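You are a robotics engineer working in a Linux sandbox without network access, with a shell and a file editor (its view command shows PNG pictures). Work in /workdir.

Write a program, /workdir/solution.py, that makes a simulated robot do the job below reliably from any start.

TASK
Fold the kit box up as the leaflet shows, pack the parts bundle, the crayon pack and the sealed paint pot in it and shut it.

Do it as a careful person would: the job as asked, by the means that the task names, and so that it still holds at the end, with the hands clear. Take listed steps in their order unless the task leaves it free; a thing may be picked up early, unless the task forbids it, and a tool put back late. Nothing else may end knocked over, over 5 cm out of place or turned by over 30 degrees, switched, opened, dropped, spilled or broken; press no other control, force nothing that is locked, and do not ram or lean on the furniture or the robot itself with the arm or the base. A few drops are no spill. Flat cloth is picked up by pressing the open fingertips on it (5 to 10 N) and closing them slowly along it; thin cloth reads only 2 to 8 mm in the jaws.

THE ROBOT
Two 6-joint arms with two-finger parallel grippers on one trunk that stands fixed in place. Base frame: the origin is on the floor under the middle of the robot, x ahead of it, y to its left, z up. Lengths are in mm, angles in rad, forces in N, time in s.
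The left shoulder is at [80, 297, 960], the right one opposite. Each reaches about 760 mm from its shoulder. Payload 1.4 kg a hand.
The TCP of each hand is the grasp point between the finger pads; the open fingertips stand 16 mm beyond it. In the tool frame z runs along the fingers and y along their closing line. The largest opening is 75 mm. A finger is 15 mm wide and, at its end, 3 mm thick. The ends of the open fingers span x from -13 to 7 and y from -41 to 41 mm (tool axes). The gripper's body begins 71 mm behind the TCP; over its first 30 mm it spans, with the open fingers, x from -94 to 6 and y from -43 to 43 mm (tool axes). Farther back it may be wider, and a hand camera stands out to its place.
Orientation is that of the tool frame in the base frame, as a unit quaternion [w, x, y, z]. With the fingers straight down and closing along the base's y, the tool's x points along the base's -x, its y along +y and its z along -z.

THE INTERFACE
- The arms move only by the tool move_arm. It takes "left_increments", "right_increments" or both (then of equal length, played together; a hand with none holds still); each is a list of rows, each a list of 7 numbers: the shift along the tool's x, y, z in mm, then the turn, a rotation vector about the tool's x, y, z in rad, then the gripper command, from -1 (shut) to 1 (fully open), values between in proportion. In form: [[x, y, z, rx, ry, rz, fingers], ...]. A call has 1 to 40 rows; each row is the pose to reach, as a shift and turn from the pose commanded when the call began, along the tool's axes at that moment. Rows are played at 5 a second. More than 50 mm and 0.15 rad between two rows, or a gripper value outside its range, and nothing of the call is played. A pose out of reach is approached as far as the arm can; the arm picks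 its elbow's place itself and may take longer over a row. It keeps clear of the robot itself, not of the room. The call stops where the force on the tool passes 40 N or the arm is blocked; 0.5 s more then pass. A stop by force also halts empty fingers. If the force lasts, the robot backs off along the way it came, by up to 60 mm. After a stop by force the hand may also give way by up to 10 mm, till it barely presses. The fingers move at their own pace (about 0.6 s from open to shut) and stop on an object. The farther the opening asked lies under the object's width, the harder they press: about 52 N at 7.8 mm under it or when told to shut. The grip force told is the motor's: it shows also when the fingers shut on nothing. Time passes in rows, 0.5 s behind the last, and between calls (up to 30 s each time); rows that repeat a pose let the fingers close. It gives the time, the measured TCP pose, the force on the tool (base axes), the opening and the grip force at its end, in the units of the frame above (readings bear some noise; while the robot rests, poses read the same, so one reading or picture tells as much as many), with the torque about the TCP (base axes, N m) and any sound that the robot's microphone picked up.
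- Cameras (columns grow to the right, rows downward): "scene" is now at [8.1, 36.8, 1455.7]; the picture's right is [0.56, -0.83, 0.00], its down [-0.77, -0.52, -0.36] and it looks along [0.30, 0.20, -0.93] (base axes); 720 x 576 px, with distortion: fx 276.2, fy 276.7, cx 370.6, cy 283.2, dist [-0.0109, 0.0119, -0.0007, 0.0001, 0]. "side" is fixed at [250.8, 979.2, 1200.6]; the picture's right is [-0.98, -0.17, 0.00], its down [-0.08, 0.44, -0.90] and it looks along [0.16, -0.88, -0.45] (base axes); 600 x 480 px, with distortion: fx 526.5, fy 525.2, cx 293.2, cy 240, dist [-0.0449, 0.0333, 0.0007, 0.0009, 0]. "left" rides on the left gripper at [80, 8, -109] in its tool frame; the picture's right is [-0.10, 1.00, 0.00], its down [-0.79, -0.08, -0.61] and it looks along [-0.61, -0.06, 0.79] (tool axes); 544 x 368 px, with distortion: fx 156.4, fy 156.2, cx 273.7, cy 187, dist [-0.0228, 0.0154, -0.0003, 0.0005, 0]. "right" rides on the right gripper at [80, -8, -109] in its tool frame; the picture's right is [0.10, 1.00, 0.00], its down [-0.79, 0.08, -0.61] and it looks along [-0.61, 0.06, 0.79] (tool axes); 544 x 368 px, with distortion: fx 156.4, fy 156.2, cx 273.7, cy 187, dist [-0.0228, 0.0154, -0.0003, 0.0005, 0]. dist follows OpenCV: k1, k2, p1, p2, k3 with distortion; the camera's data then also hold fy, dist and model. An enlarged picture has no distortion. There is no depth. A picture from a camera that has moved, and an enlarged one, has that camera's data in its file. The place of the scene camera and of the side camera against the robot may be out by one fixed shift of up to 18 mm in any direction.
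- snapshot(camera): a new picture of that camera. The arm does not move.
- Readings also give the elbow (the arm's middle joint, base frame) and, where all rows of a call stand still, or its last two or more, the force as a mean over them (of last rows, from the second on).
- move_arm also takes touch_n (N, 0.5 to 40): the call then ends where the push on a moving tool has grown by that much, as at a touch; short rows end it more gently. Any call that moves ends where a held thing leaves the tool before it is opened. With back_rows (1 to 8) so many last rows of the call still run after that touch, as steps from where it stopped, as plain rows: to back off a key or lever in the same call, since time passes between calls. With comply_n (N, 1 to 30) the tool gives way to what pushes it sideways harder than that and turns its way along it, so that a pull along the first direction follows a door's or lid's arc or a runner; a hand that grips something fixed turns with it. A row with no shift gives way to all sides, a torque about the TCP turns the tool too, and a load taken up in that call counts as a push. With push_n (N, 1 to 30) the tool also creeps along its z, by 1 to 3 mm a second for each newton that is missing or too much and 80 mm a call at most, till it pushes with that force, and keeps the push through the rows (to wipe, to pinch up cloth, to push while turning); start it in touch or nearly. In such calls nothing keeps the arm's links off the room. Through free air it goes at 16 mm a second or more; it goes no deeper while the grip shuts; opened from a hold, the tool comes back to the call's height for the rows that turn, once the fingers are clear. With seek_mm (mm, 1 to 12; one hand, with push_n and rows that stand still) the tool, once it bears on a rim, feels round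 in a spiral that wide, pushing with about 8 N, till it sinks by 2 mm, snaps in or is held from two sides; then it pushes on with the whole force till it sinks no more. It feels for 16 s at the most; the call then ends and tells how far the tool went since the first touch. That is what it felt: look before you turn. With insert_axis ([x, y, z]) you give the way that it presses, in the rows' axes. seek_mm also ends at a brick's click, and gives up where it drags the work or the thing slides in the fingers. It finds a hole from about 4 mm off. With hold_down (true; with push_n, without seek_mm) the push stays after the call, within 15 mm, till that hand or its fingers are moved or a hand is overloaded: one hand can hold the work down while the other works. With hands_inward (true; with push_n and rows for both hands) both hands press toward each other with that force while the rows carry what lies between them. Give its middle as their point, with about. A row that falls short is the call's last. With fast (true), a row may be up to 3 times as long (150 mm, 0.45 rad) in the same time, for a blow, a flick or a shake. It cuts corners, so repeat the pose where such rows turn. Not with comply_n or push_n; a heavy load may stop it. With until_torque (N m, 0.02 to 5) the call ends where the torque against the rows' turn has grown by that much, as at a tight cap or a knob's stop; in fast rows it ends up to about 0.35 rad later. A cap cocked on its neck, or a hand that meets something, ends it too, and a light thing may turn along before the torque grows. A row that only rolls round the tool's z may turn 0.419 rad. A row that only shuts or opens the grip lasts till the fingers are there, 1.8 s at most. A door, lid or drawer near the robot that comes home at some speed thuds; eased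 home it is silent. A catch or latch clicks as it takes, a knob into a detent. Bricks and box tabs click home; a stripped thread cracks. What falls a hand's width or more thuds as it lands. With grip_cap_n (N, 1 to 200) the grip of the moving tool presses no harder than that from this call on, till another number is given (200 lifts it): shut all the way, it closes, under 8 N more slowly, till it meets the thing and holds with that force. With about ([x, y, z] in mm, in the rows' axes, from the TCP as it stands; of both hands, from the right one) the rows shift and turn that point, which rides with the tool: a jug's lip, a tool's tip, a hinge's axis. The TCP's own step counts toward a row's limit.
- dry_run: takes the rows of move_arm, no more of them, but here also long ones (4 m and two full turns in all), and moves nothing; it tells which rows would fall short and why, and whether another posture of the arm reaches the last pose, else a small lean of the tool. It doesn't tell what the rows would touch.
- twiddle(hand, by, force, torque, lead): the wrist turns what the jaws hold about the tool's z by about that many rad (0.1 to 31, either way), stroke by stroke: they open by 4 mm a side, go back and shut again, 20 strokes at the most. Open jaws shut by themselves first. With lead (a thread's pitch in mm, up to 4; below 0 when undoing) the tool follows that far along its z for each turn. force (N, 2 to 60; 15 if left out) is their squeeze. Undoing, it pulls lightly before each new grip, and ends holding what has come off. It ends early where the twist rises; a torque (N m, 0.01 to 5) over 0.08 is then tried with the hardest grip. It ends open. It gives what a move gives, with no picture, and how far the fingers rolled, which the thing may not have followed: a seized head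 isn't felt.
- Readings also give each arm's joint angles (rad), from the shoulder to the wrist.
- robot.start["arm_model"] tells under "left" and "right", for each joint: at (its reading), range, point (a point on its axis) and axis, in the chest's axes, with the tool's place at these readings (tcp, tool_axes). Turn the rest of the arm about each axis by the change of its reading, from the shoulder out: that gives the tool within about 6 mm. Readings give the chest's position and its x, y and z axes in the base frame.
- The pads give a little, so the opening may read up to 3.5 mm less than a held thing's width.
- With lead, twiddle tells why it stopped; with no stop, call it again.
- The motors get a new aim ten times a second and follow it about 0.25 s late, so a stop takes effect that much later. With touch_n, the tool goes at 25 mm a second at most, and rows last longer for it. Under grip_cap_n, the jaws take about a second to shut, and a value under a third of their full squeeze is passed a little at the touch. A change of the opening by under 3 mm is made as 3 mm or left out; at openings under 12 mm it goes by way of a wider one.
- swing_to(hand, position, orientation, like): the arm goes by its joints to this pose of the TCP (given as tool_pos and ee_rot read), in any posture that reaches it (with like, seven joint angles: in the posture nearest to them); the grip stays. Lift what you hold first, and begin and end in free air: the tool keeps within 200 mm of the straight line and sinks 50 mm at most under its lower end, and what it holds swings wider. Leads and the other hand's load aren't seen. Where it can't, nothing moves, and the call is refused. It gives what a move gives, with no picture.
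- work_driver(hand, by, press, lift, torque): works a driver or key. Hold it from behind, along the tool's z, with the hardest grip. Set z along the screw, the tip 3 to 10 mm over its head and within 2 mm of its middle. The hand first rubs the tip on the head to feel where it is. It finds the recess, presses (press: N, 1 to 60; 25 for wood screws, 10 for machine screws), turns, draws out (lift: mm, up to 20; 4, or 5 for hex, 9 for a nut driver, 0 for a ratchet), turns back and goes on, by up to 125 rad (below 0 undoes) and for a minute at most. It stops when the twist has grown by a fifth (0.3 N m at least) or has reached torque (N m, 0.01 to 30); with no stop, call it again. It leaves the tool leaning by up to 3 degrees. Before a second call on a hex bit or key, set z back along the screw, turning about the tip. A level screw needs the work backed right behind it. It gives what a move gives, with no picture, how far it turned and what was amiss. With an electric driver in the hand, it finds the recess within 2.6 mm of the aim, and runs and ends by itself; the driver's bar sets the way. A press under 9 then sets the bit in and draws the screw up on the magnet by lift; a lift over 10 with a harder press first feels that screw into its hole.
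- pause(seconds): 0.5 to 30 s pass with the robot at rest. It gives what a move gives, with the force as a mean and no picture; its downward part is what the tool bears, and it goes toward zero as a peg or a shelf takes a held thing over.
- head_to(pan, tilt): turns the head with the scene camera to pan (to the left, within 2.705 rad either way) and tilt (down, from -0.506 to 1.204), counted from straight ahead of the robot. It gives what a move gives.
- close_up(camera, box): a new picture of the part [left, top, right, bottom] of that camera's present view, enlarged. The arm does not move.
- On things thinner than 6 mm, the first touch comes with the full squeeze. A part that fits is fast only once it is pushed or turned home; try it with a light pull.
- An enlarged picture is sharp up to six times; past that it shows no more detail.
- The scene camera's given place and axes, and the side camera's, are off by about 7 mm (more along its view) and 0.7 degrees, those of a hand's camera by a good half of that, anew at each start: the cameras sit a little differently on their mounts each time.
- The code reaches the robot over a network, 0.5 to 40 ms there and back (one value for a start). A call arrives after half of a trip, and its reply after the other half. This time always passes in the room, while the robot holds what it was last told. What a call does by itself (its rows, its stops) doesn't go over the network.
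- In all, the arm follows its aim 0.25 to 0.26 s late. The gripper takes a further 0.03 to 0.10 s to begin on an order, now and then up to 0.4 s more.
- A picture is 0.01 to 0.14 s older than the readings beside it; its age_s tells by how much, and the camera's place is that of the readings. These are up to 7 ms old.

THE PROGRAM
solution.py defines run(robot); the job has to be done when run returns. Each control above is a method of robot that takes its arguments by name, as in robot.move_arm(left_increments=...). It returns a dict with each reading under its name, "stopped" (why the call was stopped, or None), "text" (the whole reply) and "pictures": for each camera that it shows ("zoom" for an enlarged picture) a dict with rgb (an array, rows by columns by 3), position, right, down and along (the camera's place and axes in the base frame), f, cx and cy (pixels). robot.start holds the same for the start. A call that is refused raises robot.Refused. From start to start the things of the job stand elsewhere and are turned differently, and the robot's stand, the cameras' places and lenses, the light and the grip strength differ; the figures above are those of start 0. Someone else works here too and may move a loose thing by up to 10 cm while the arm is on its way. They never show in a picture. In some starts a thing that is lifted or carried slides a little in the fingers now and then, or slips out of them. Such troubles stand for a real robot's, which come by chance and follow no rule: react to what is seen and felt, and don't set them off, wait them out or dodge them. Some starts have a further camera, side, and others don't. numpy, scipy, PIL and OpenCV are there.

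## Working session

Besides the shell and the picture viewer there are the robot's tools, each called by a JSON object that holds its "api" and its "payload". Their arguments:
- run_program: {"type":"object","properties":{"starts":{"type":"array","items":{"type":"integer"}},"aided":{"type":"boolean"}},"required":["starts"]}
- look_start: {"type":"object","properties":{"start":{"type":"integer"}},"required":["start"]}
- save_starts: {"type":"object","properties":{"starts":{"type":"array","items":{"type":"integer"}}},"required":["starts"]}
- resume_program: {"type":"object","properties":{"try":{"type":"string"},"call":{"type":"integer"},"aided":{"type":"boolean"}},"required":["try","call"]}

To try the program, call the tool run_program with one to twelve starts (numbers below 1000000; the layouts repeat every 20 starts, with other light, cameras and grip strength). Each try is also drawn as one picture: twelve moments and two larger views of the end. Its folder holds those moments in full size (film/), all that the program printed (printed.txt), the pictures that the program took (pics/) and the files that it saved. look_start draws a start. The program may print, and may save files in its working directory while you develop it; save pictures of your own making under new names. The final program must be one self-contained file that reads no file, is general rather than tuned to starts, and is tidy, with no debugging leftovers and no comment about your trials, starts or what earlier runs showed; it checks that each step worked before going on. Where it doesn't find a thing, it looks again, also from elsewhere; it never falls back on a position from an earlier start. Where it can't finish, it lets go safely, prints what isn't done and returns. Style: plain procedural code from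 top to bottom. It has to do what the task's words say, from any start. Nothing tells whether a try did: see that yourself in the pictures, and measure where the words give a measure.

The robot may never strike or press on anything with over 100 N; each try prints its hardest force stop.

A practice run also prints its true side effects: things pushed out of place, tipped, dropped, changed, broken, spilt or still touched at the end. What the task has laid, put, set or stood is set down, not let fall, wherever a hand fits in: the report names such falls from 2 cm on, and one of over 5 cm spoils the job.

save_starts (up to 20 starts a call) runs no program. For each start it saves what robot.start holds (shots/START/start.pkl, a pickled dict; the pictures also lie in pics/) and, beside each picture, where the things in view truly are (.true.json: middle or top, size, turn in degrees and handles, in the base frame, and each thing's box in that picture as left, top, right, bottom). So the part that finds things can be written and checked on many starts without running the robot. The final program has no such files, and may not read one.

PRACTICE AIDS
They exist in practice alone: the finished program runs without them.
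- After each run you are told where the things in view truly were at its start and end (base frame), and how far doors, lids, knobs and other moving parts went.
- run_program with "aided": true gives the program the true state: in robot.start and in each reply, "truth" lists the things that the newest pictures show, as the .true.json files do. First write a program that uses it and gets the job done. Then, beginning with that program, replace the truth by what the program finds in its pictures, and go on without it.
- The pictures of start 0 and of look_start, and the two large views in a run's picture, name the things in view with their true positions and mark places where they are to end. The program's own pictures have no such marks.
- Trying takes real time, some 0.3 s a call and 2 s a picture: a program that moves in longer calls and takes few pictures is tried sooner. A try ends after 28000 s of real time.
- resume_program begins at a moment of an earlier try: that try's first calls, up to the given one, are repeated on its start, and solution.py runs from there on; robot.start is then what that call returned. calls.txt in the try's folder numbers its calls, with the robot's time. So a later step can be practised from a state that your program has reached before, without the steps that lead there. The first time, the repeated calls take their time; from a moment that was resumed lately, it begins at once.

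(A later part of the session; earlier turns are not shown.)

```bash
cd /workdir && ls && cat core.py
```

```text
__pycache__
an1.py
an2.py
an3.py
an4.py
an4_19.pkl
an5.py
an6.py
cal18.pkl
core.py
dev.py
exp.py
geo.py
job.py
lib.py
mont.py
outl.py
pics
r1.py
reach.py
runs
see.py
shots
show.sh
solution.py
start0
t1.py
t2.py
t3.py
tabulate.py
top.py
top2.py
truepose.npy
vis.py
import re

import numpy as np
import cv2
from scipy.ndimage import map_coordinates
from scipy.optimize import least_squares
from scipy.spatial.transform import Rotation

HANDS = ("left", "right")
X, Y, Z = np.eye(3)

# The arm: lengths in mm, joint limits, and how its soft joints behave.
SIGN = {"left": -1, "right": 1}
BASE = {"left": np.array([60.0, 300, 960]), "right": np.array([60.0, -300, 960])}
LOW = np.array([-2.583, -1.536, 0.035, -1.536, 0.035, -2.059])
HIGH = np.array([3.019, 2.059, 3.054, 1.536, 3.107, 2.059])
UPPER, FORE, BEND, WRIST, TCP_X, TCP_Z = 264.0, 252.25, 0.2402, 74.0, 44.1, 166.4
STIFF = np.array([80.0, 80, 80, 10, 10, 10])
TIP = np.array([0.0, 0, 16])

S = {}


class Stuck(Exception):
    """A step could not be done."""


def unit(v):
    return np.asarray(v, float) / np.linalg.norm(v)


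def rot(v):
    return Rotation.from_rotvec(v).as_matrix()


def rotvec(R):
    return Rotation.from_matrix(R).as_rotvec()


def heading(deg):
    return np.array([np.cos(np.radians(deg)), np.sin(np.radians(deg)), 0])


def axes(camera, lean=0.0, toward=0.0):
    """Tool axes: fingers down, camera on the side `camera`, the hand leaning toward `toward` (degrees)."""
    x = heading(camera)
    return rot(np.radians(lean) * heading(toward + 90)) @ np.column_stack([x, np.cross(-Z, x), -Z])


def chain(hand, q):
    """TCP, tool axes, and a point and the axis of each joint."""
    s = SIGN[hand]
    out = heading(np.degrees(s * q[0]))
    side = np.cross(Z, out)
    pitch = q[1] + q[2] + q[3]
    upper, fore, wrist, x0 = (np.sin(a) * out + np.cos(a) * Z
                              for a in (q[1], q[1] + q[2] - BEND, pitch, pitch + np.pi / 2))
    points = BASE[hand] + np.cumsum([0 * Z, 20 * out, UPPER * upper, FORE * fore, WRIST * wrist, 0 * Z], axis=0)
    z = np.sin(q[4]) * wrist + s * np.cos(q[4]) * side
    x = np.cos(q[5]) * x0 + s * np.sin(q[5]) * np.cross(z, x0)
    R = np.column_stack([x, np.cross(z, x), z])
    return points[4] + TCP_X * x + TCP_Z * z, R, points, np.array([s * Z, side, side, side, s * x0, s * z])


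def solve(hand, p, R):
    """Joint angles for a pose, and the room left to the nearest limit (below 0: out of reach)."""
    s = SIGN[hand]
    x, z = R[:, 0], R[:, 2]
    w = p - TCP_X * x - TCP_Z * z - BASE[hand]
    swing = np.arctan2(w[1], w[0])
    out = heading(np.degrees(swing))
    pitch = np.arctan2(z @ out, z[2]) % (2 * np.pi)
    yaw = np.arcsin(np.clip(z[1] * out[0] - z[0] * out[1], -1, 1))
    x0 = np.cos(pitch) * out - np.sin(pitch) * Z
    roll = np.arctan2(x @ np.cross(z, x0), x @ x0)
    a, b = w @ out - 20 - WRIST * np.sin(pitch), w[2] - WRIST * np.cos(pitch)
    span = np.hypot(a, b)
    elbow = np.arccos(np.clip((span ** 2 - UPPER ** 2 - FORE ** 2) / (2 * UPPER * FORE), -1, 0.98))
    shoulder = np.arctan2(a, b) - np.arctan2(FORE * np.sin(elbow), UPPER + FORE * np.cos(elbow))
    q = np.array([s * swing, shoulder, elbow + BEND, pitch - shoulder - elbow - BEND, np.pi / 2 - s * yaw, s * roll])
    motor = q - S["offset"][hand]
    return q, min((motor - LOW).min(), (HIGH - motor).min(), (UPPER + FORE - 8 - span) / 100)


def drag(q):
    """How far each joint trails its aim, and how far it sags."""
    out = np.clip(q[1], 0, 0.95)
    return (np.radians([0.26, 0.55 + 0.65 * out, 0.55, 0.65, 0.46, 0.4]),
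            np.radians([0, 0.45 * out ** 2, 0.13, 0, 0, 0]))


def read_joints(hand):
    return np.delete(S["reply"][hand + "_joint angles"], 2)


def true_joints(hand):
    return read_joints(hand) + S["offset"][hand]


def to_base(p, R):
    RB, tB = S["box"]
    return tB + RB @ p, RB @ R


def to_box(p, R):
    RB, tB = S["box"]
    return RB.T @ (p - tB), RB.T @ R


def where(hand, point=TIP):
    """Where a point of the tool is, in the box's frame."""
    p, R = to_box(*chain(hand, true_joints(hand))[:2])
    return p + R @ point - S["nudge"][hand]


def anchor(hand):
    """Give the arm an absolute aim at the place where it is, so that later steps are known exactly."""
    q = np.clip(read_joints(hand), LOW + 0.02, HIGH - 0.02)
    p, R = chain(hand, q)[:2]
    S["reply"] = S["robot"].swing_to(hand=hand, position=p.tolist(),
                                     orientation=np.roll(Rotation.from_matrix(R).as_quat(), 1).tolist())
    S["aim"][hand] = q
    S["goal"][hand] = q + S["offset"][hand]
    S["load"][hand] = np.zeros(6)
    S["lead"][hand] = np.zeros(6)


def bridged(hand, rows):
    """The rows, with more put in between where a step would be too long."""
    last, result = S["aim"][hand], []
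    for aim, opening in rows:
        (p0, R0), (p1, R1) = chain(hand, last)[:2], chain(hand, aim)[:2]
        parts = int(max(np.linalg.norm(p1 - p0) / 42, np.linalg.norm(rotvec(R0.T @ R1)) / 0.135)) + 1
        result += [(last + (aim - last) * k / parts, opening) for k in range(1, parts + 1)]
        last = aim
    return result


def send(aims, **options):
    """Play lists of (motor angles, opening), one list for each hand that moves."""
    S["let go"] = False
    while any(aims.values()):
        aims = {hand: bridged(hand, rows) for hand, rows in aims.items() if rows}
        count, call = min(40, max(map(len, aims.values()))), {}
        for hand, rows in aims.items():
            rows = (rows + rows[-1:] * count)[:count]
            p0, R0 = chain(hand, S["aim"][hand])[:2]
            call[hand + "_increments"] = []
            for q, opening in rows:
                p, R = chain(hand, q)[:2]
                call[hand + "_increments"].append([*(R0.T @ (p - p0)).tolist(), *rotvec(R0.T @ R).tolist(),
                                                   float(np.clip(opening / 37.5 - 1, -1, 1))])
            S["aim"][hand], S["opening"][hand] = rows[-1]
        reply = S["reply"] = S["robot"].move_arm(**call, **options)
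        if "sound" in reply["text"] or "click" in reply["text"]: print("   SOUND", [l for l in reply["text"].split("\n") if "sound" in l or "click" in l], [k for k in reply if "sound" in k])
        stopped, short = reply["stopped"], [hand for hand in aims if hand + " hand out of reach" in reply["text"]]
        if stopped or short:
            print("   !", stopped, [l for l in reply["text"].split("\n") if "out of reach" in l])
            meant = {key: dict(S[key]) for key in ("goal", "load", "lead")}
            for hand in (aims if stopped else short):
                anchor(hand)
            if short or "left the tool" not in stopped:
                raise Stuck(stopped or "out of reach")
            S.update(meant, **{"let go": True})
            count = min([count] + [int(row) for row in re.findall(r"row (\d+)", stopped)])
            aims = {hand: rows + rows[-1:] for hand, rows in aims.items()}
        aims = {hand: rows[count:] for hand, rows in aims.items()}


def motor_rows(hand, goals):
    """Motor aims for (true angles, torques, opening): each joint is led by its drag and by its load."""
    rows = []
    for q, load, opening in goals:
        band, sag = drag(q)
        S["lead"][hand] = np.clip(S["lead"][hand] + 6 * (q - S["goal"][hand]), -band, band)
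        S["goal"][hand], S["load"][hand] = q, load
        aim = np.clip(q - S["offset"][hand] + S["lead"][hand] - sag + load / STIFF, LOW + 0.01, HIGH - 0.01)
        aim[2] = max(aim[2], BEND + 0.15)
        rows.append((aim, opening))
    return rows


def pose_joints(hand, p, R, point=TIP):
    return solve(hand, *to_base(np.asarray(p, float) + S["nudge"][hand] - R @ point, R))


def step(p, R=None, opening=None, point=TIP, push=(0, 0, 0), pace=25.0, wait=0):
    """One leg of a path: that point of the tool goes straight to p (box frame), pushing with `push` N."""
    return dict(p=np.asarray(p, float), R=R, opening=opening, point=np.asarray(point, float),
                push=np.asarray(push, float), pace=pace, wait=wait)


def path_goals(hand, legs):
    goals = []
    q, load0, opening0 = S["goal"][hand], S["load"][hand], S["opening"][hand]
    for leg in legs:
        p0, R0 = to_box(*chain(hand, q)[:2])
        p0 = p0 + R0 @ leg["point"] - S["nudge"][hand]
        R1 = R0 if leg["R"] is None else leg["R"]
        opening = opening0 if leg["opening"] is None else leg["opening"]
        q1, room = pose_joints(hand, leg["p"], R1, leg["point"])
        if room < -0.03:
            raise Stuck(f"the {hand} hand can't reach {leg['p'].round()} {q1.round(2)}")
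        tcp, R, points, spins = chain(hand, q1)
        load = np.cross(spins, tcp + R @ leg["point"] - points) @ (S["box"][0] @ leg["push"]) / 1000
        bent = chain(hand, q1 + load / STIFF)
        load /= max(1, np.linalg.norm(bent[0] - tcp) / 122, np.linalg.norm(rotvec(R.T @ bent[1])) / 0.39)
        turn = rotvec(R0.T @ R1)
        span = max(np.linalg.norm(leg["p"] - p0), 200 * np.linalg.norm(turn), 100 * np.abs((load - load0) / STIFF).max())
        count = max(1, int(np.ceil(span / leg["pace"])))
        for k in range(1, count + 1):
            s = k / count
            q = pose_joints(hand, p0 + (leg["p"] - p0) * s, R0 @ rot(turn * s), leg["point"])[0]
            goals.append((q, load0 + (load - load0) * s, opening))
        goals += goals[-1:] * leg["wait"]
        load0, opening0 = load, opening
    return goals


def follow(hand, *legs, **options):
    return send({hand: motor_rows(hand, path_goals(hand, legs))}, **options)


def move(hand, p, R=None, opening=None, point=TIP, push=(0, 0, 0), pace=25.0, wait=0, **options):
    return follow(hand, step(p, R, opening, point, push, pace, wait), **options)


def swing(hand, q, opening=None):
    """Go to these true joint angles, joint by joint."""
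    q0 = S["goal"][hand]
    opening = S["opening"][hand] if opening is None else opening
    count = int(np.abs((q - q0) * [1.6, 1.4, 1.2, 1, 1, 1]).max() / 0.12) + 1
    return send({hand: motor_rows(hand, [(q0 + (q - q0) * k / count, np.zeros(6), opening)
                                         for k in range(1, count + 1)])})


def settle(hand, within=0.8):
    """In free air: lead each joint on until the tool is where it was sent."""
    for _ in range(3):
        miss = S["goal"][hand] - true_joints(hand)
        (p0, R0), (p1, R1) = chain(hand, S["goal"][hand])[:2], chain(hand, true_joints(hand))[:2]
        if np.linalg.norm(p1 - p0) < within and np.linalg.norm(rotvec(R0.T @ R1)) < within / 120:
            break
        band, sag = drag(S["goal"][hand])
        lag = S["aim"][hand] + sag - read_joints(hand)
        lead = np.where(miss * lag > 0, np.maximum(np.abs(lag), 0.8 * band), 0.9 * band) * np.sign(miss)
        lead = np.where(np.abs(miss) < 0.0013, 0.5 * lag, lead)
        S["lead"][hand] = np.clip(lead, -1.6 * band, 1.6 * band)
        aim = np.clip(S["goal"][hand] - S["offset"][hand] + S["lead"][hand] - sag, LOW + 0.01, HIGH - 0.01)
        send({hand: [(aim, S["opening"][hand])] * 2})


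def wake(robot):
    S.update(robot=robot, reply=robot.start, aim={}, goal={}, load={}, lead={}, eye={},
             offset={hand: np.zeros(6) for hand in HANDS}, nudge={hand: np.zeros(3) for hand in HANDS},
             opening={hand: 75.0 for hand in HANDS}, box=(np.eye(3), np.zeros(3)))
    for hand in HANDS:
        anchor(hand)
```

```bash
cd /workdir && cat see.py && cat dev.py
```

```text
from core import *

# The kit box in its own frame (u across, v toward the lid), measured flat: each panel's parent, a point
# of its hinge, the heading in which it lies from that hinge, and its outline.
CARD = 2.7


def mirrored(outline):
    return [(-u, v) for u, v in outline[::-1]]


def both(outline):
    return outline + mirrored(outline)


PANELS = {
    "base": (None, (0, 0), 0, both([(94.3, -81.5), (94.3, 81.5)])),
    "front wall": ("base", (0, -81.5), -90, both([(95.4, -118.7), (95.4, -87), (94.3, -81.5)])),
    "wall top": ("front wall", (0, -118.7), -90, both([(91, -125.4), (91.4, -118.7)])),
    "inner wall": ("wall top", (0, -125.4), -90,
                   both([(34.3, -160), (36, -162.8), (67.9, -162.8), (69.3, -160), (88.5, -160), (91, -125.4)])),
    "back wall": ("base", (0, 81.5), 90, both([(94.3, 81.5), (94.3, 118.5)])),
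    "lid": ("back wall", (0, 118.5), 90, both([(90.3, 118.5), (90.3, 271.8)])),
    "flap": ("lid", (0, 271.8), 90, both([(84.8, 271.8), (73.4, 301.4)])),
}
for name, parent, (u, v), lies, outline in (
        ("side", "base", (94, 0), 0, [(94, -79), (131.2, -79), (131.2, 79), (94, 79)]),
        ("front ear", "side", (113, -78.1), -90, [(97.4, -78.1), (97.4, -125.2), (119, -125.2), (129.4, -105.4), (129.4, -78.1)]),
        ("back ear", "side", (113, 78.1), 90, [(129.4, 78.1), (129.4, 103.1), (119, 123), (97.7, 123), (97.7, 78.1)]),
        ("wing", "lid", (89.4, 195), 0,
         [(89.4, 125.3), (99, 128.9), (109.5, 140.3), (118.9, 157.5), (118.9, 254.5), (89.4, 266.1)])):
    PANELS["right " + name] = (parent.replace("side", "right side"), (u, v), lies, outline)
    PANELS["left " + name] = (parent.replace("side", "left side"), (-u, v), 180 - lies, mirrored(outline))


def panel_pose(name, angles):
    """Rotation and shift that take a panel from the flat blank to where these hinge angles (degrees) put it."""
    parent, (u, v), lies, _ = PANELS[name]
    if parent is None:
        return np.eye(3), np.zeros(3)
    R0, t0 = panel_pose(parent, angles)
    R, hinge = rot(np.radians(angles.get(name, 0)) * heading(lies - 90)), np.array([u, v, CARD / 2])
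    return R0 @ R, t0 + R0 @ (hinge - R @ hinge)


def project(cam, points):
    d = np.asarray(points, float) - cam["position"]
    depth = np.maximum(d @ cam["along"], 1.0)
    x, y = d @ cam["right"] / depth, d @ cam["down"] / depth
    k1, k2, p1, p2, k3 = cam.get("dist", np.zeros(5))
    r2 = np.minimum(x * x + y * y, 6.0)
    k = 1 + r2 * (k1 + r2 * (k2 + r2 * k3))
    x, y = x * k + 2 * p1 * x * y + p2 * (r2 + 2 * x * x), y * k + 2 * p2 * x * y + p1 * (r2 + 2 * y * y)
    return np.stack([cam["cx"] + cam["f"] * x, cam["cy"] + cam.get("fy", cam["f"]) * y], axis=-1)


def carried(cam, R, t):
    """The camera's data after the rigid motion x -> R x + t."""
    return dict(cam, position=R @ cam["position"] + t, **{k: R @ cam[k] for k in ("right", "down", "along")})


def hand_picture(hand, box=None):
    """A picture of the hand's camera, with the camera's data in the tool's frame."""
    robot = S["robot"]
    cam = robot.close_up(camera=hand, box=box)["pictures"]["zoom"] if box else robot.snapshot(camera=hand)["pictures"][hand]
    p, R = chain(hand, read_joints(hand))[:2]
    cam = carried(cam, R.T, -R.T @ p)
    return dict(cam, position=S["eye"].get(hand, cam["position"]))


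def in_box_frame(hand, cam):
    p, R = to_box(*chain(hand, true_joints(hand))[:2])
    return carried(cam, R, p)


def find_eye(hand):
    """Place the hand's camera against the fingers, from the open fingertips seen over the card."""
    cam = hand_picture(hand, [194, 122, 354, 230])
    half = S["reply"][hand + "_width"] / 2 + 0.85
    tips, seen = np.array([[5, -half, 16], [5, half, 16]]), []
    along, across = np.meshgrid(np.arange(-18, 16, 0.125), np.arange(-16, 16, 0.125), indexing="ij")
    for tip in tips:
        at = project(cam, tip)
        up = unit(at - project(cam, tip + [0, np.sign(tip[1]) * 1.5, -15])) * cam["f"] / 145
        side = np.array([-up[1], up[0]])
        grid = at + along[..., None] * up + across[..., None] * side
        patch = map_coordinates(cam["rgb"][..., 0].astype(np.float32), [grid[..., 1], grid[..., 0]], order=1)
        patch = cv2.GaussianBlur(patch, (0, 0), 1.5)
        dark = (patch < np.percentile(patch, [3, 70]).mean()).astype(np.uint8)
        count, labels = cv2.connectedComponents(cv2.morphologyEx(dark, cv2.MORPH_OPEN, np.ones((9, 9))))
        finger = labels == 1 + np.argmax(np.bincount(labels[:16].ravel(), minlength=count + 1)[1:])
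        top = np.nonzero(finger.any(axis=1))[0].max(initial=12)
        middle = np.nonzero(finger[top - 10:top - 4])[1].mean()
        seen.append(at + along[top, 0] * up + (middle * 0.125 - 16) * side)
    fit = least_squares(lambda d: (project(cam, tips - d) - seen).ravel(), np.zeros(3))
    if np.abs(fit.fun).max() * 145 / cam["f"] < 1.2 and np.abs(fit.x).max() < 16:
        S["eye"][hand] = cam["position"] + fit.x
    return fit.x


def silhouette(cam, angles):
    """Points on the box's outline as this camera sees it: their panels, flat places and edge directions."""
    mask = np.zeros(cam["rgb"].shape[:2], np.uint8)
    names, places, ways = [], [], []
    for name, (_, _, _, outline) in PANELS.items():
        R, t = panel_pose(name, angles)
        face = CARD if (R.T @ (cam["position"] - t))[2] > 0 else 0.0
        corners = np.array([(u, v, face) for u, v in outline])
        ring = []
        for a, b in zip(corners, np.roll(corners, -1, axis=0)):
            length = np.linalg.norm(b - a)
            ring += list(np.linspace(a, b, int(length / 20) + 2))
            for s in np.linspace(3, length - 3, int(length / 6)) if length > 12 else []:
                names.append(name), places.append(a + (b - a) * s / length), ways.append((b - a) / length)
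        cv2.fillPoly(mask, [np.clip(project(cam, np.array(ring) @ R.T + t), -4000, 4000).round().astype(np.int32)], 1)
    names, places, ways = np.array(names), np.array(places), np.array(ways)
    points = folded(names, places, angles)
    at = project(cam, points)
    way = project(cam, folded(names, places + ways, angles)) - at
    normal = way[:, ::-1] * [1, -1] / np.maximum(np.linalg.norm(way, axis=1, keepdims=True), 1e-6)
    reach = 2 + 3 * cam["f"] / np.linalg.norm(points - cam["position"], axis=1, keepdims=True)
    ahead, behind = (map_coordinates(mask, (at + s * reach * normal).T[::-1], order=0, cval=1) for s in (1, -1))
    keep = (ahead != behind) & ((points - cam["position"]) @ cam["along"] > 30)
    return names[keep], places[keep], (ways * np.where(ahead, -1, 1)[:, None])[keep]


def folded(names, places, angles):
    points = np.empty_like(places)
    for name in set(names):
        R, t = panel_pose(name, angles)
        points[names == name] = places[names == name] @ R.T + t
    return points


def fit_box(cam, angles, free=(), tilt=0.004, reaches=(24, 12, 6, 3, 2)):
    """Fit the box's outline to the edges of the card in a picture.

    Gives the box's turn and shift, its hinge angles, and how many outline points lie on an edge."""
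    picture = cv2.GaussianBlur(cam["rgb"].astype(np.float32), (0, 0), 0.7)
    brown = picture[..., 0] - picture[..., 2]
    x = np.zeros(6 + len(free))
    spread = np.array([40, 40, 150 * tilt, tilt, tilt, 0.2] + [0.3] * len(free))

    def state(x):
        R = rot(x[3:6])
        return carried(cam, R.T, -R.T @ x[:3]), {**angles, **{n: angles.get(n, 0) + np.degrees(a) for n, a in zip(free, x[6:])}}

    def pixels(x, places):
        view, now = state(x)
        return project(view, folded(names, places, now))

    for reach in reaches:
        view, now = state(x)
        names, places, ways = silhouette(view, now)
        if len(names) < 8:
            return rot(x[3:6]), x[:3], now, 0
        at = pixels(x, places)
        way = pixels(x, places + ways) - at
        normal = way[:, ::-1] * [1, -1] / np.linalg.norm(way, axis=1, keepdims=True)
        scale = cam["f"] / ((folded(names, places, now) - view["position"]) @ view["along"])
        half = max(3, int(reach * np.median(scale)))
        steps = np.arange(-half - 2, half + 2.1, 0.5)
        profile = map_coordinates(brown, (at[:, None] + normal[:, None] * steps[:, None]).T[::-1], order=1, cval=np.nan).T
        drop, steps = np.nan_to_num(profile[:, :-4] - profile[:, 4:]), steps[2:-2]
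        best = np.clip(np.argmax(drop * (1 - 0.3 * np.abs(steps) / half), axis=1), 1, len(steps) - 2)
        before, peak, after = (drop[np.arange(len(best)), best + k] for k in (-1, 0, 1))
        fine = np.clip(0.25 * (before - after) / np.minimum(before - 2 * peak + after, -1e-6), -0.5, 0.5)
        edge = at + normal * (steps[best] + fine)[:, None]
        for _ in range(4):
            at = pixels(x, places)
            miss = ((edge - at) * normal).sum(axis=1)
            slope = np.array([((pixels(x + d, places) - at) * normal).sum(axis=1) * 1e4 for d in np.eye(len(x)) * 1e-4]).T
            weight = (peak > 22) / (1 + (miss / (scale * max(0.6, reach / 3))) ** 2) ** 2 / max(1.0, reach / 3) ** 2
            stiff = np.diag(spread ** -2.0)
            x = x + np.linalg.solve(slope.T @ (slope * weight[:, None]) + stiff, slope.T @ (weight * miss) - stiff @ x)
    good = (peak > 22) & (np.abs(miss) < np.maximum(scale, 0.8))
    S["seen"] = {name: int(good[names == name].sum()) for name in PANELS}
    return rot(x[3:6]), x[:3], state(x)[1], int(good.sum())


def shift_box(R, t):
    RB, tB = S["box"]
    S["box"] = (RB @ rot(Z * rotvec(R)[2]), tB + RB @ (t * [1, 1, 0]))


def look(hand, free=()):
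    """Bring the box's place, and these hinge angles, up to date from the hand's camera."""
    cam = S["cam"] = in_box_frame(hand, hand_picture(hand))
    R, t, angles, count = fit_box(cam, S["angle"], free)
    S["fit"] = (R, t, angles)
    if count >= 25:
        shift_box(R, t)
        S["angle"] = angles
    return count


def fit_arms(looks, box):
    """The joints' offsets and the box's place that explain where the cameras saw the tools."""
    def misses(x):
        RB, rows = rot(Z * x[3]) @ box[0], []
        for hand, q, p, R in looks:
            p1, R1 = chain(hand, q + x[4:].reshape(2, 6)[HANDS.index(hand)])[:2]
            rows += [p1 - box[1] - x[:3] - RB @ p, 150 * rotvec(R1 @ (RB @ R).T)]
        return np.concatenate(rows + [x[:4] / [10, 10, 3, 0.03], x[4:] / np.tile([0.025, 0.03, 0.03, 0.04, 0.04, 0.06], 2)])

    fit = least_squares(misses, np.zeros(16), loss="soft_l1", f_scale=2.0)
    S["box"] = (rot(Z * fit.x[3]) @ box[0], box[1] + fit.x[:3])
    for hand, offset in zip(HANDS, fit.x[4:].reshape(2, 6)):
        S["goal"][hand] = S["goal"][hand] + offset - S["offset"][hand]
        S["offset"][hand] = offset
    return fit.fun[:-16].reshape(-1, 6)


def toward_shoulder(hand, p):
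    """Heading (degrees) and distance from a point of the box's frame to the arm's base."""
    d = to_box(BASE[hand], np.eye(3))[0] - p
    return np.degrees(np.arctan2(d[1], d[0])), np.hypot(d[0], d[1])


def park(hand):
    swing(hand, np.array([-0.8 if hand == "left" else -0.5, 0, 1.7, 1.3, 1.57, 0]))


def calibrate():
    """Both hands look at the flat blank from several postures."""
    box, looks = S["box"], []
    views = {"right": (((0, 0, 45), 0, 0, 0), ((-40, 40, 50), -50, 10, 60), ((0, -40, 45), 50, 10, -60)),
             "left": (((0, 0, 45), 0, 0, 0), ((-50, -20, 45), 60, 22, 150), ((40, -30, 45), -60, 22, -90),
                      ((0, 30, 50), -10, 25, 0))}
    park("left")
    for hand in ("right", "left"):
        for k, (p, turn, lean, way) in enumerate(views[hand]):
            back, far = toward_shoulder(hand, p)
            R = rot(np.radians(lean) * heading(back + way + 90)) @ axes(back + turn, np.clip((far - 420) / 4, 0, 45), back)
            if k == 0:
                swing(hand, pose_joints(hand, np.add(p, [0, 0, 60]), R)[0], 75)
            move(hand, p, R, 75, wait=1)
            if hand not in S["eye"]:
                print("eye", hand, find_eye(hand))
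            cam = hand_picture(hand)
            Rb, tb, _, count = fit_box(in_box_frame(hand, cam), {}, tilt=0.05, reaches=(32, 20, 12, 6, 3, 2))
            if count >= 50:
                tcp, tool = to_box(*chain(hand, true_joints(hand))[:2])
                looks.append((hand, read_joints(hand), Rb.T @ (tcp - tb), Rb.T @ tool))
                misses = fit_arms(looks, box)
            print("  look", hand, count, tb, np.degrees(rotvec(Rb)))
        move(hand, np.add(p, [0, 0, 50]), R)
        if hand == "right":
            park(hand)
    print("cal", misses.std().round(2), S["box"][1] - box[1], np.degrees(S["offset"]["left"]), np.degrees(S["offset"]["right"]))
import pickle,sys,glob
from see import *
T=CARD
np.set_printoptions(precision=1,suppress=True,linewidth=170)
def truth(r=None): return {t['name'].replace('kit box ',''):t for t in (r or S['reply']).get('truth',[])}
SH={'left side':'LS','right side':'RS','left front ear':'LFE','right front ear':'RFE','front wall':'FW','wall top':'WT','inner wall':'IW','left back ear':'LBE','right back ear':'RBE','back wall':'BW','lid':'LID','left lid wing':'LW','right lid wing':'RW','lid flap':'FL','flap':'FL','left wing':'LW','right wing':'RW'}
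def angles():
    t=truth(); b=t.get('kit box')
    la=S.setdefault('la',{}); ch=[k for k in SH if k in t and abs(t[k]['now']-la.get(k,0))>1.5]
    la.update({k:t[k]['now'] for k in ch})
    s=' '.join(f"{SH[k]}={t[k]['now']:.0f}" for k in ch)
    if b:
        k=(b['centre'],b['yaw'],b['tilt'])
        if k!=S.get('lastb'): s+=" box %d,%d,%d %d t%s"%(*k[0],k[1],k[2])
        S['lastb']=k
    return s
class Count:
    def __init__(s,robot,n=0): s.robot=robot; s.n=n; s.start=robot.start; s.Refused=robot.Refused
    def __getattr__(s,k):
        f=getattr(s.robot,k)
        def g(**kw):
            s.n+=1; return f(**kw)
        return g
def keep(name='state'):
    S['n']=S['robot'].n; print('KEEP',name,'call',S['n']); pickle.dump({k:v for k,v in S.items() if k not in('robot',)},open(name+'.pkl','wb'))
def restore(robot,f):
    a,b=f.split('/'); S.update(pickle.load(open(glob.glob(f'/workdir/runs/{a}_*/{b}.pkl')[0],'rb'))); S['robot']=Count(robot,S['n'])
def say(h,tag='',point=TIP):
    r=S['reply']; R=to_box(*chain(h,true_joints(h))[:2])[1]
    print(tag,h[0],where(h,point),'lean',np.degrees(np.arcsin(-R[:2,2])).round(0),'F',(S['box'][0].T@r[h+'_wrist_force']).round(0),'w%.1f g%.0f'%(r[h+'_width'],r[h+'_grip_force']),angles(),*[l for l in r['text'].split('\n') if any(w in l for w in ('sound','hear','click','thud','crack'))])
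def pic(p=(0,0,20),half=110,cam='side'):
    c=S['cams'][cam]; u,v=project(c,to_base(np.array(p,float),np.eye(3))[0]); H,W=c['rgb'].shape[:2]
    hv=half*H/W; u=np.clip(u,half,W-half); v=np.clip(v,hv,H-hv)
    return S['robot'].close_up(camera=cam,box=[int(u-half),int(v-hv),int(u+half),int(v+hv)])['pictures']['zoom']
def rest(): S['reply']=S['robot'].pause(seconds=0.5)
def begin(robot):
    wake(Count(robot)); S['angle']={}; S['cams']=robot.start['pictures']
    b=truth(robot.start)['kit box']; S['box']=(rot([0,0,np.radians(b['yaw'])]),np.array([*b['centre'][:2],740.]))
def tbox(t=None):
    "true box pose, from the pivots and middles of the parts"
    t=t or truth(); b=t['kit box']; return rot([0,0,np.radians(b['yaw'])]),np.array([*b['centre'][:2],740.])
def retruth(old=None):
    R1,t1=tbox(); R0,t0=S.get('tb') or old
    RB,tB=S['box']; S['box']=(R1@R0.T@RB,tB+t1-t0); S['tb']=(R1,t1)

def overlay(name=None):
    cam=S['cam']; R,t,ang=S['fit']; view=carried(cam,R.T,-R.T@t); k=2
    im=cv2.resize(cam['rgb'][...,::-1].copy(),None,fx=k,fy=k)
    n,p,w=silhouette(view,ang)
    for q in project(view,folded(n,p,ang)): cv2.circle(im,tuple(((q+.5)*k*16-8).astype(int).tolist()),16,(0,255,0),-1,cv2.LINE_AA,4)
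    S['ov']=S.get('ov',0)+1; cv2.imwrite(f"ov{S['ov']:02d}.png",im)
def tlook(h,free=(),ov=False):
    tr=truth(); full={k.replace('lid wing','wing').replace('lid flap','flap'):v['now'] for k,v in tr.items() if 'now' in v}
    S.setdefault('ta',{}).update(full); prior=dict(S['angle']); S['angle']=dict(S['ta']); box=S['box']
    n=look(h,free); R,t,ang=S['fit']
    pickle.dump(dict(cam=S['cam'],prior=prior,free=free,true=dict(S['ta']),fit=(R,t),box=box,hand=h,tb=tr.get('kit box')),open(f"look{S['robot'].n:03d}.pkl",'wb'))
    print('  look',n,t,'%.1f'%np.degrees(rotvec(R)[2]),' '.join(f'{SH[k]}={ang[k]:.0f}' for k in free))
    if ov: overlay()
```

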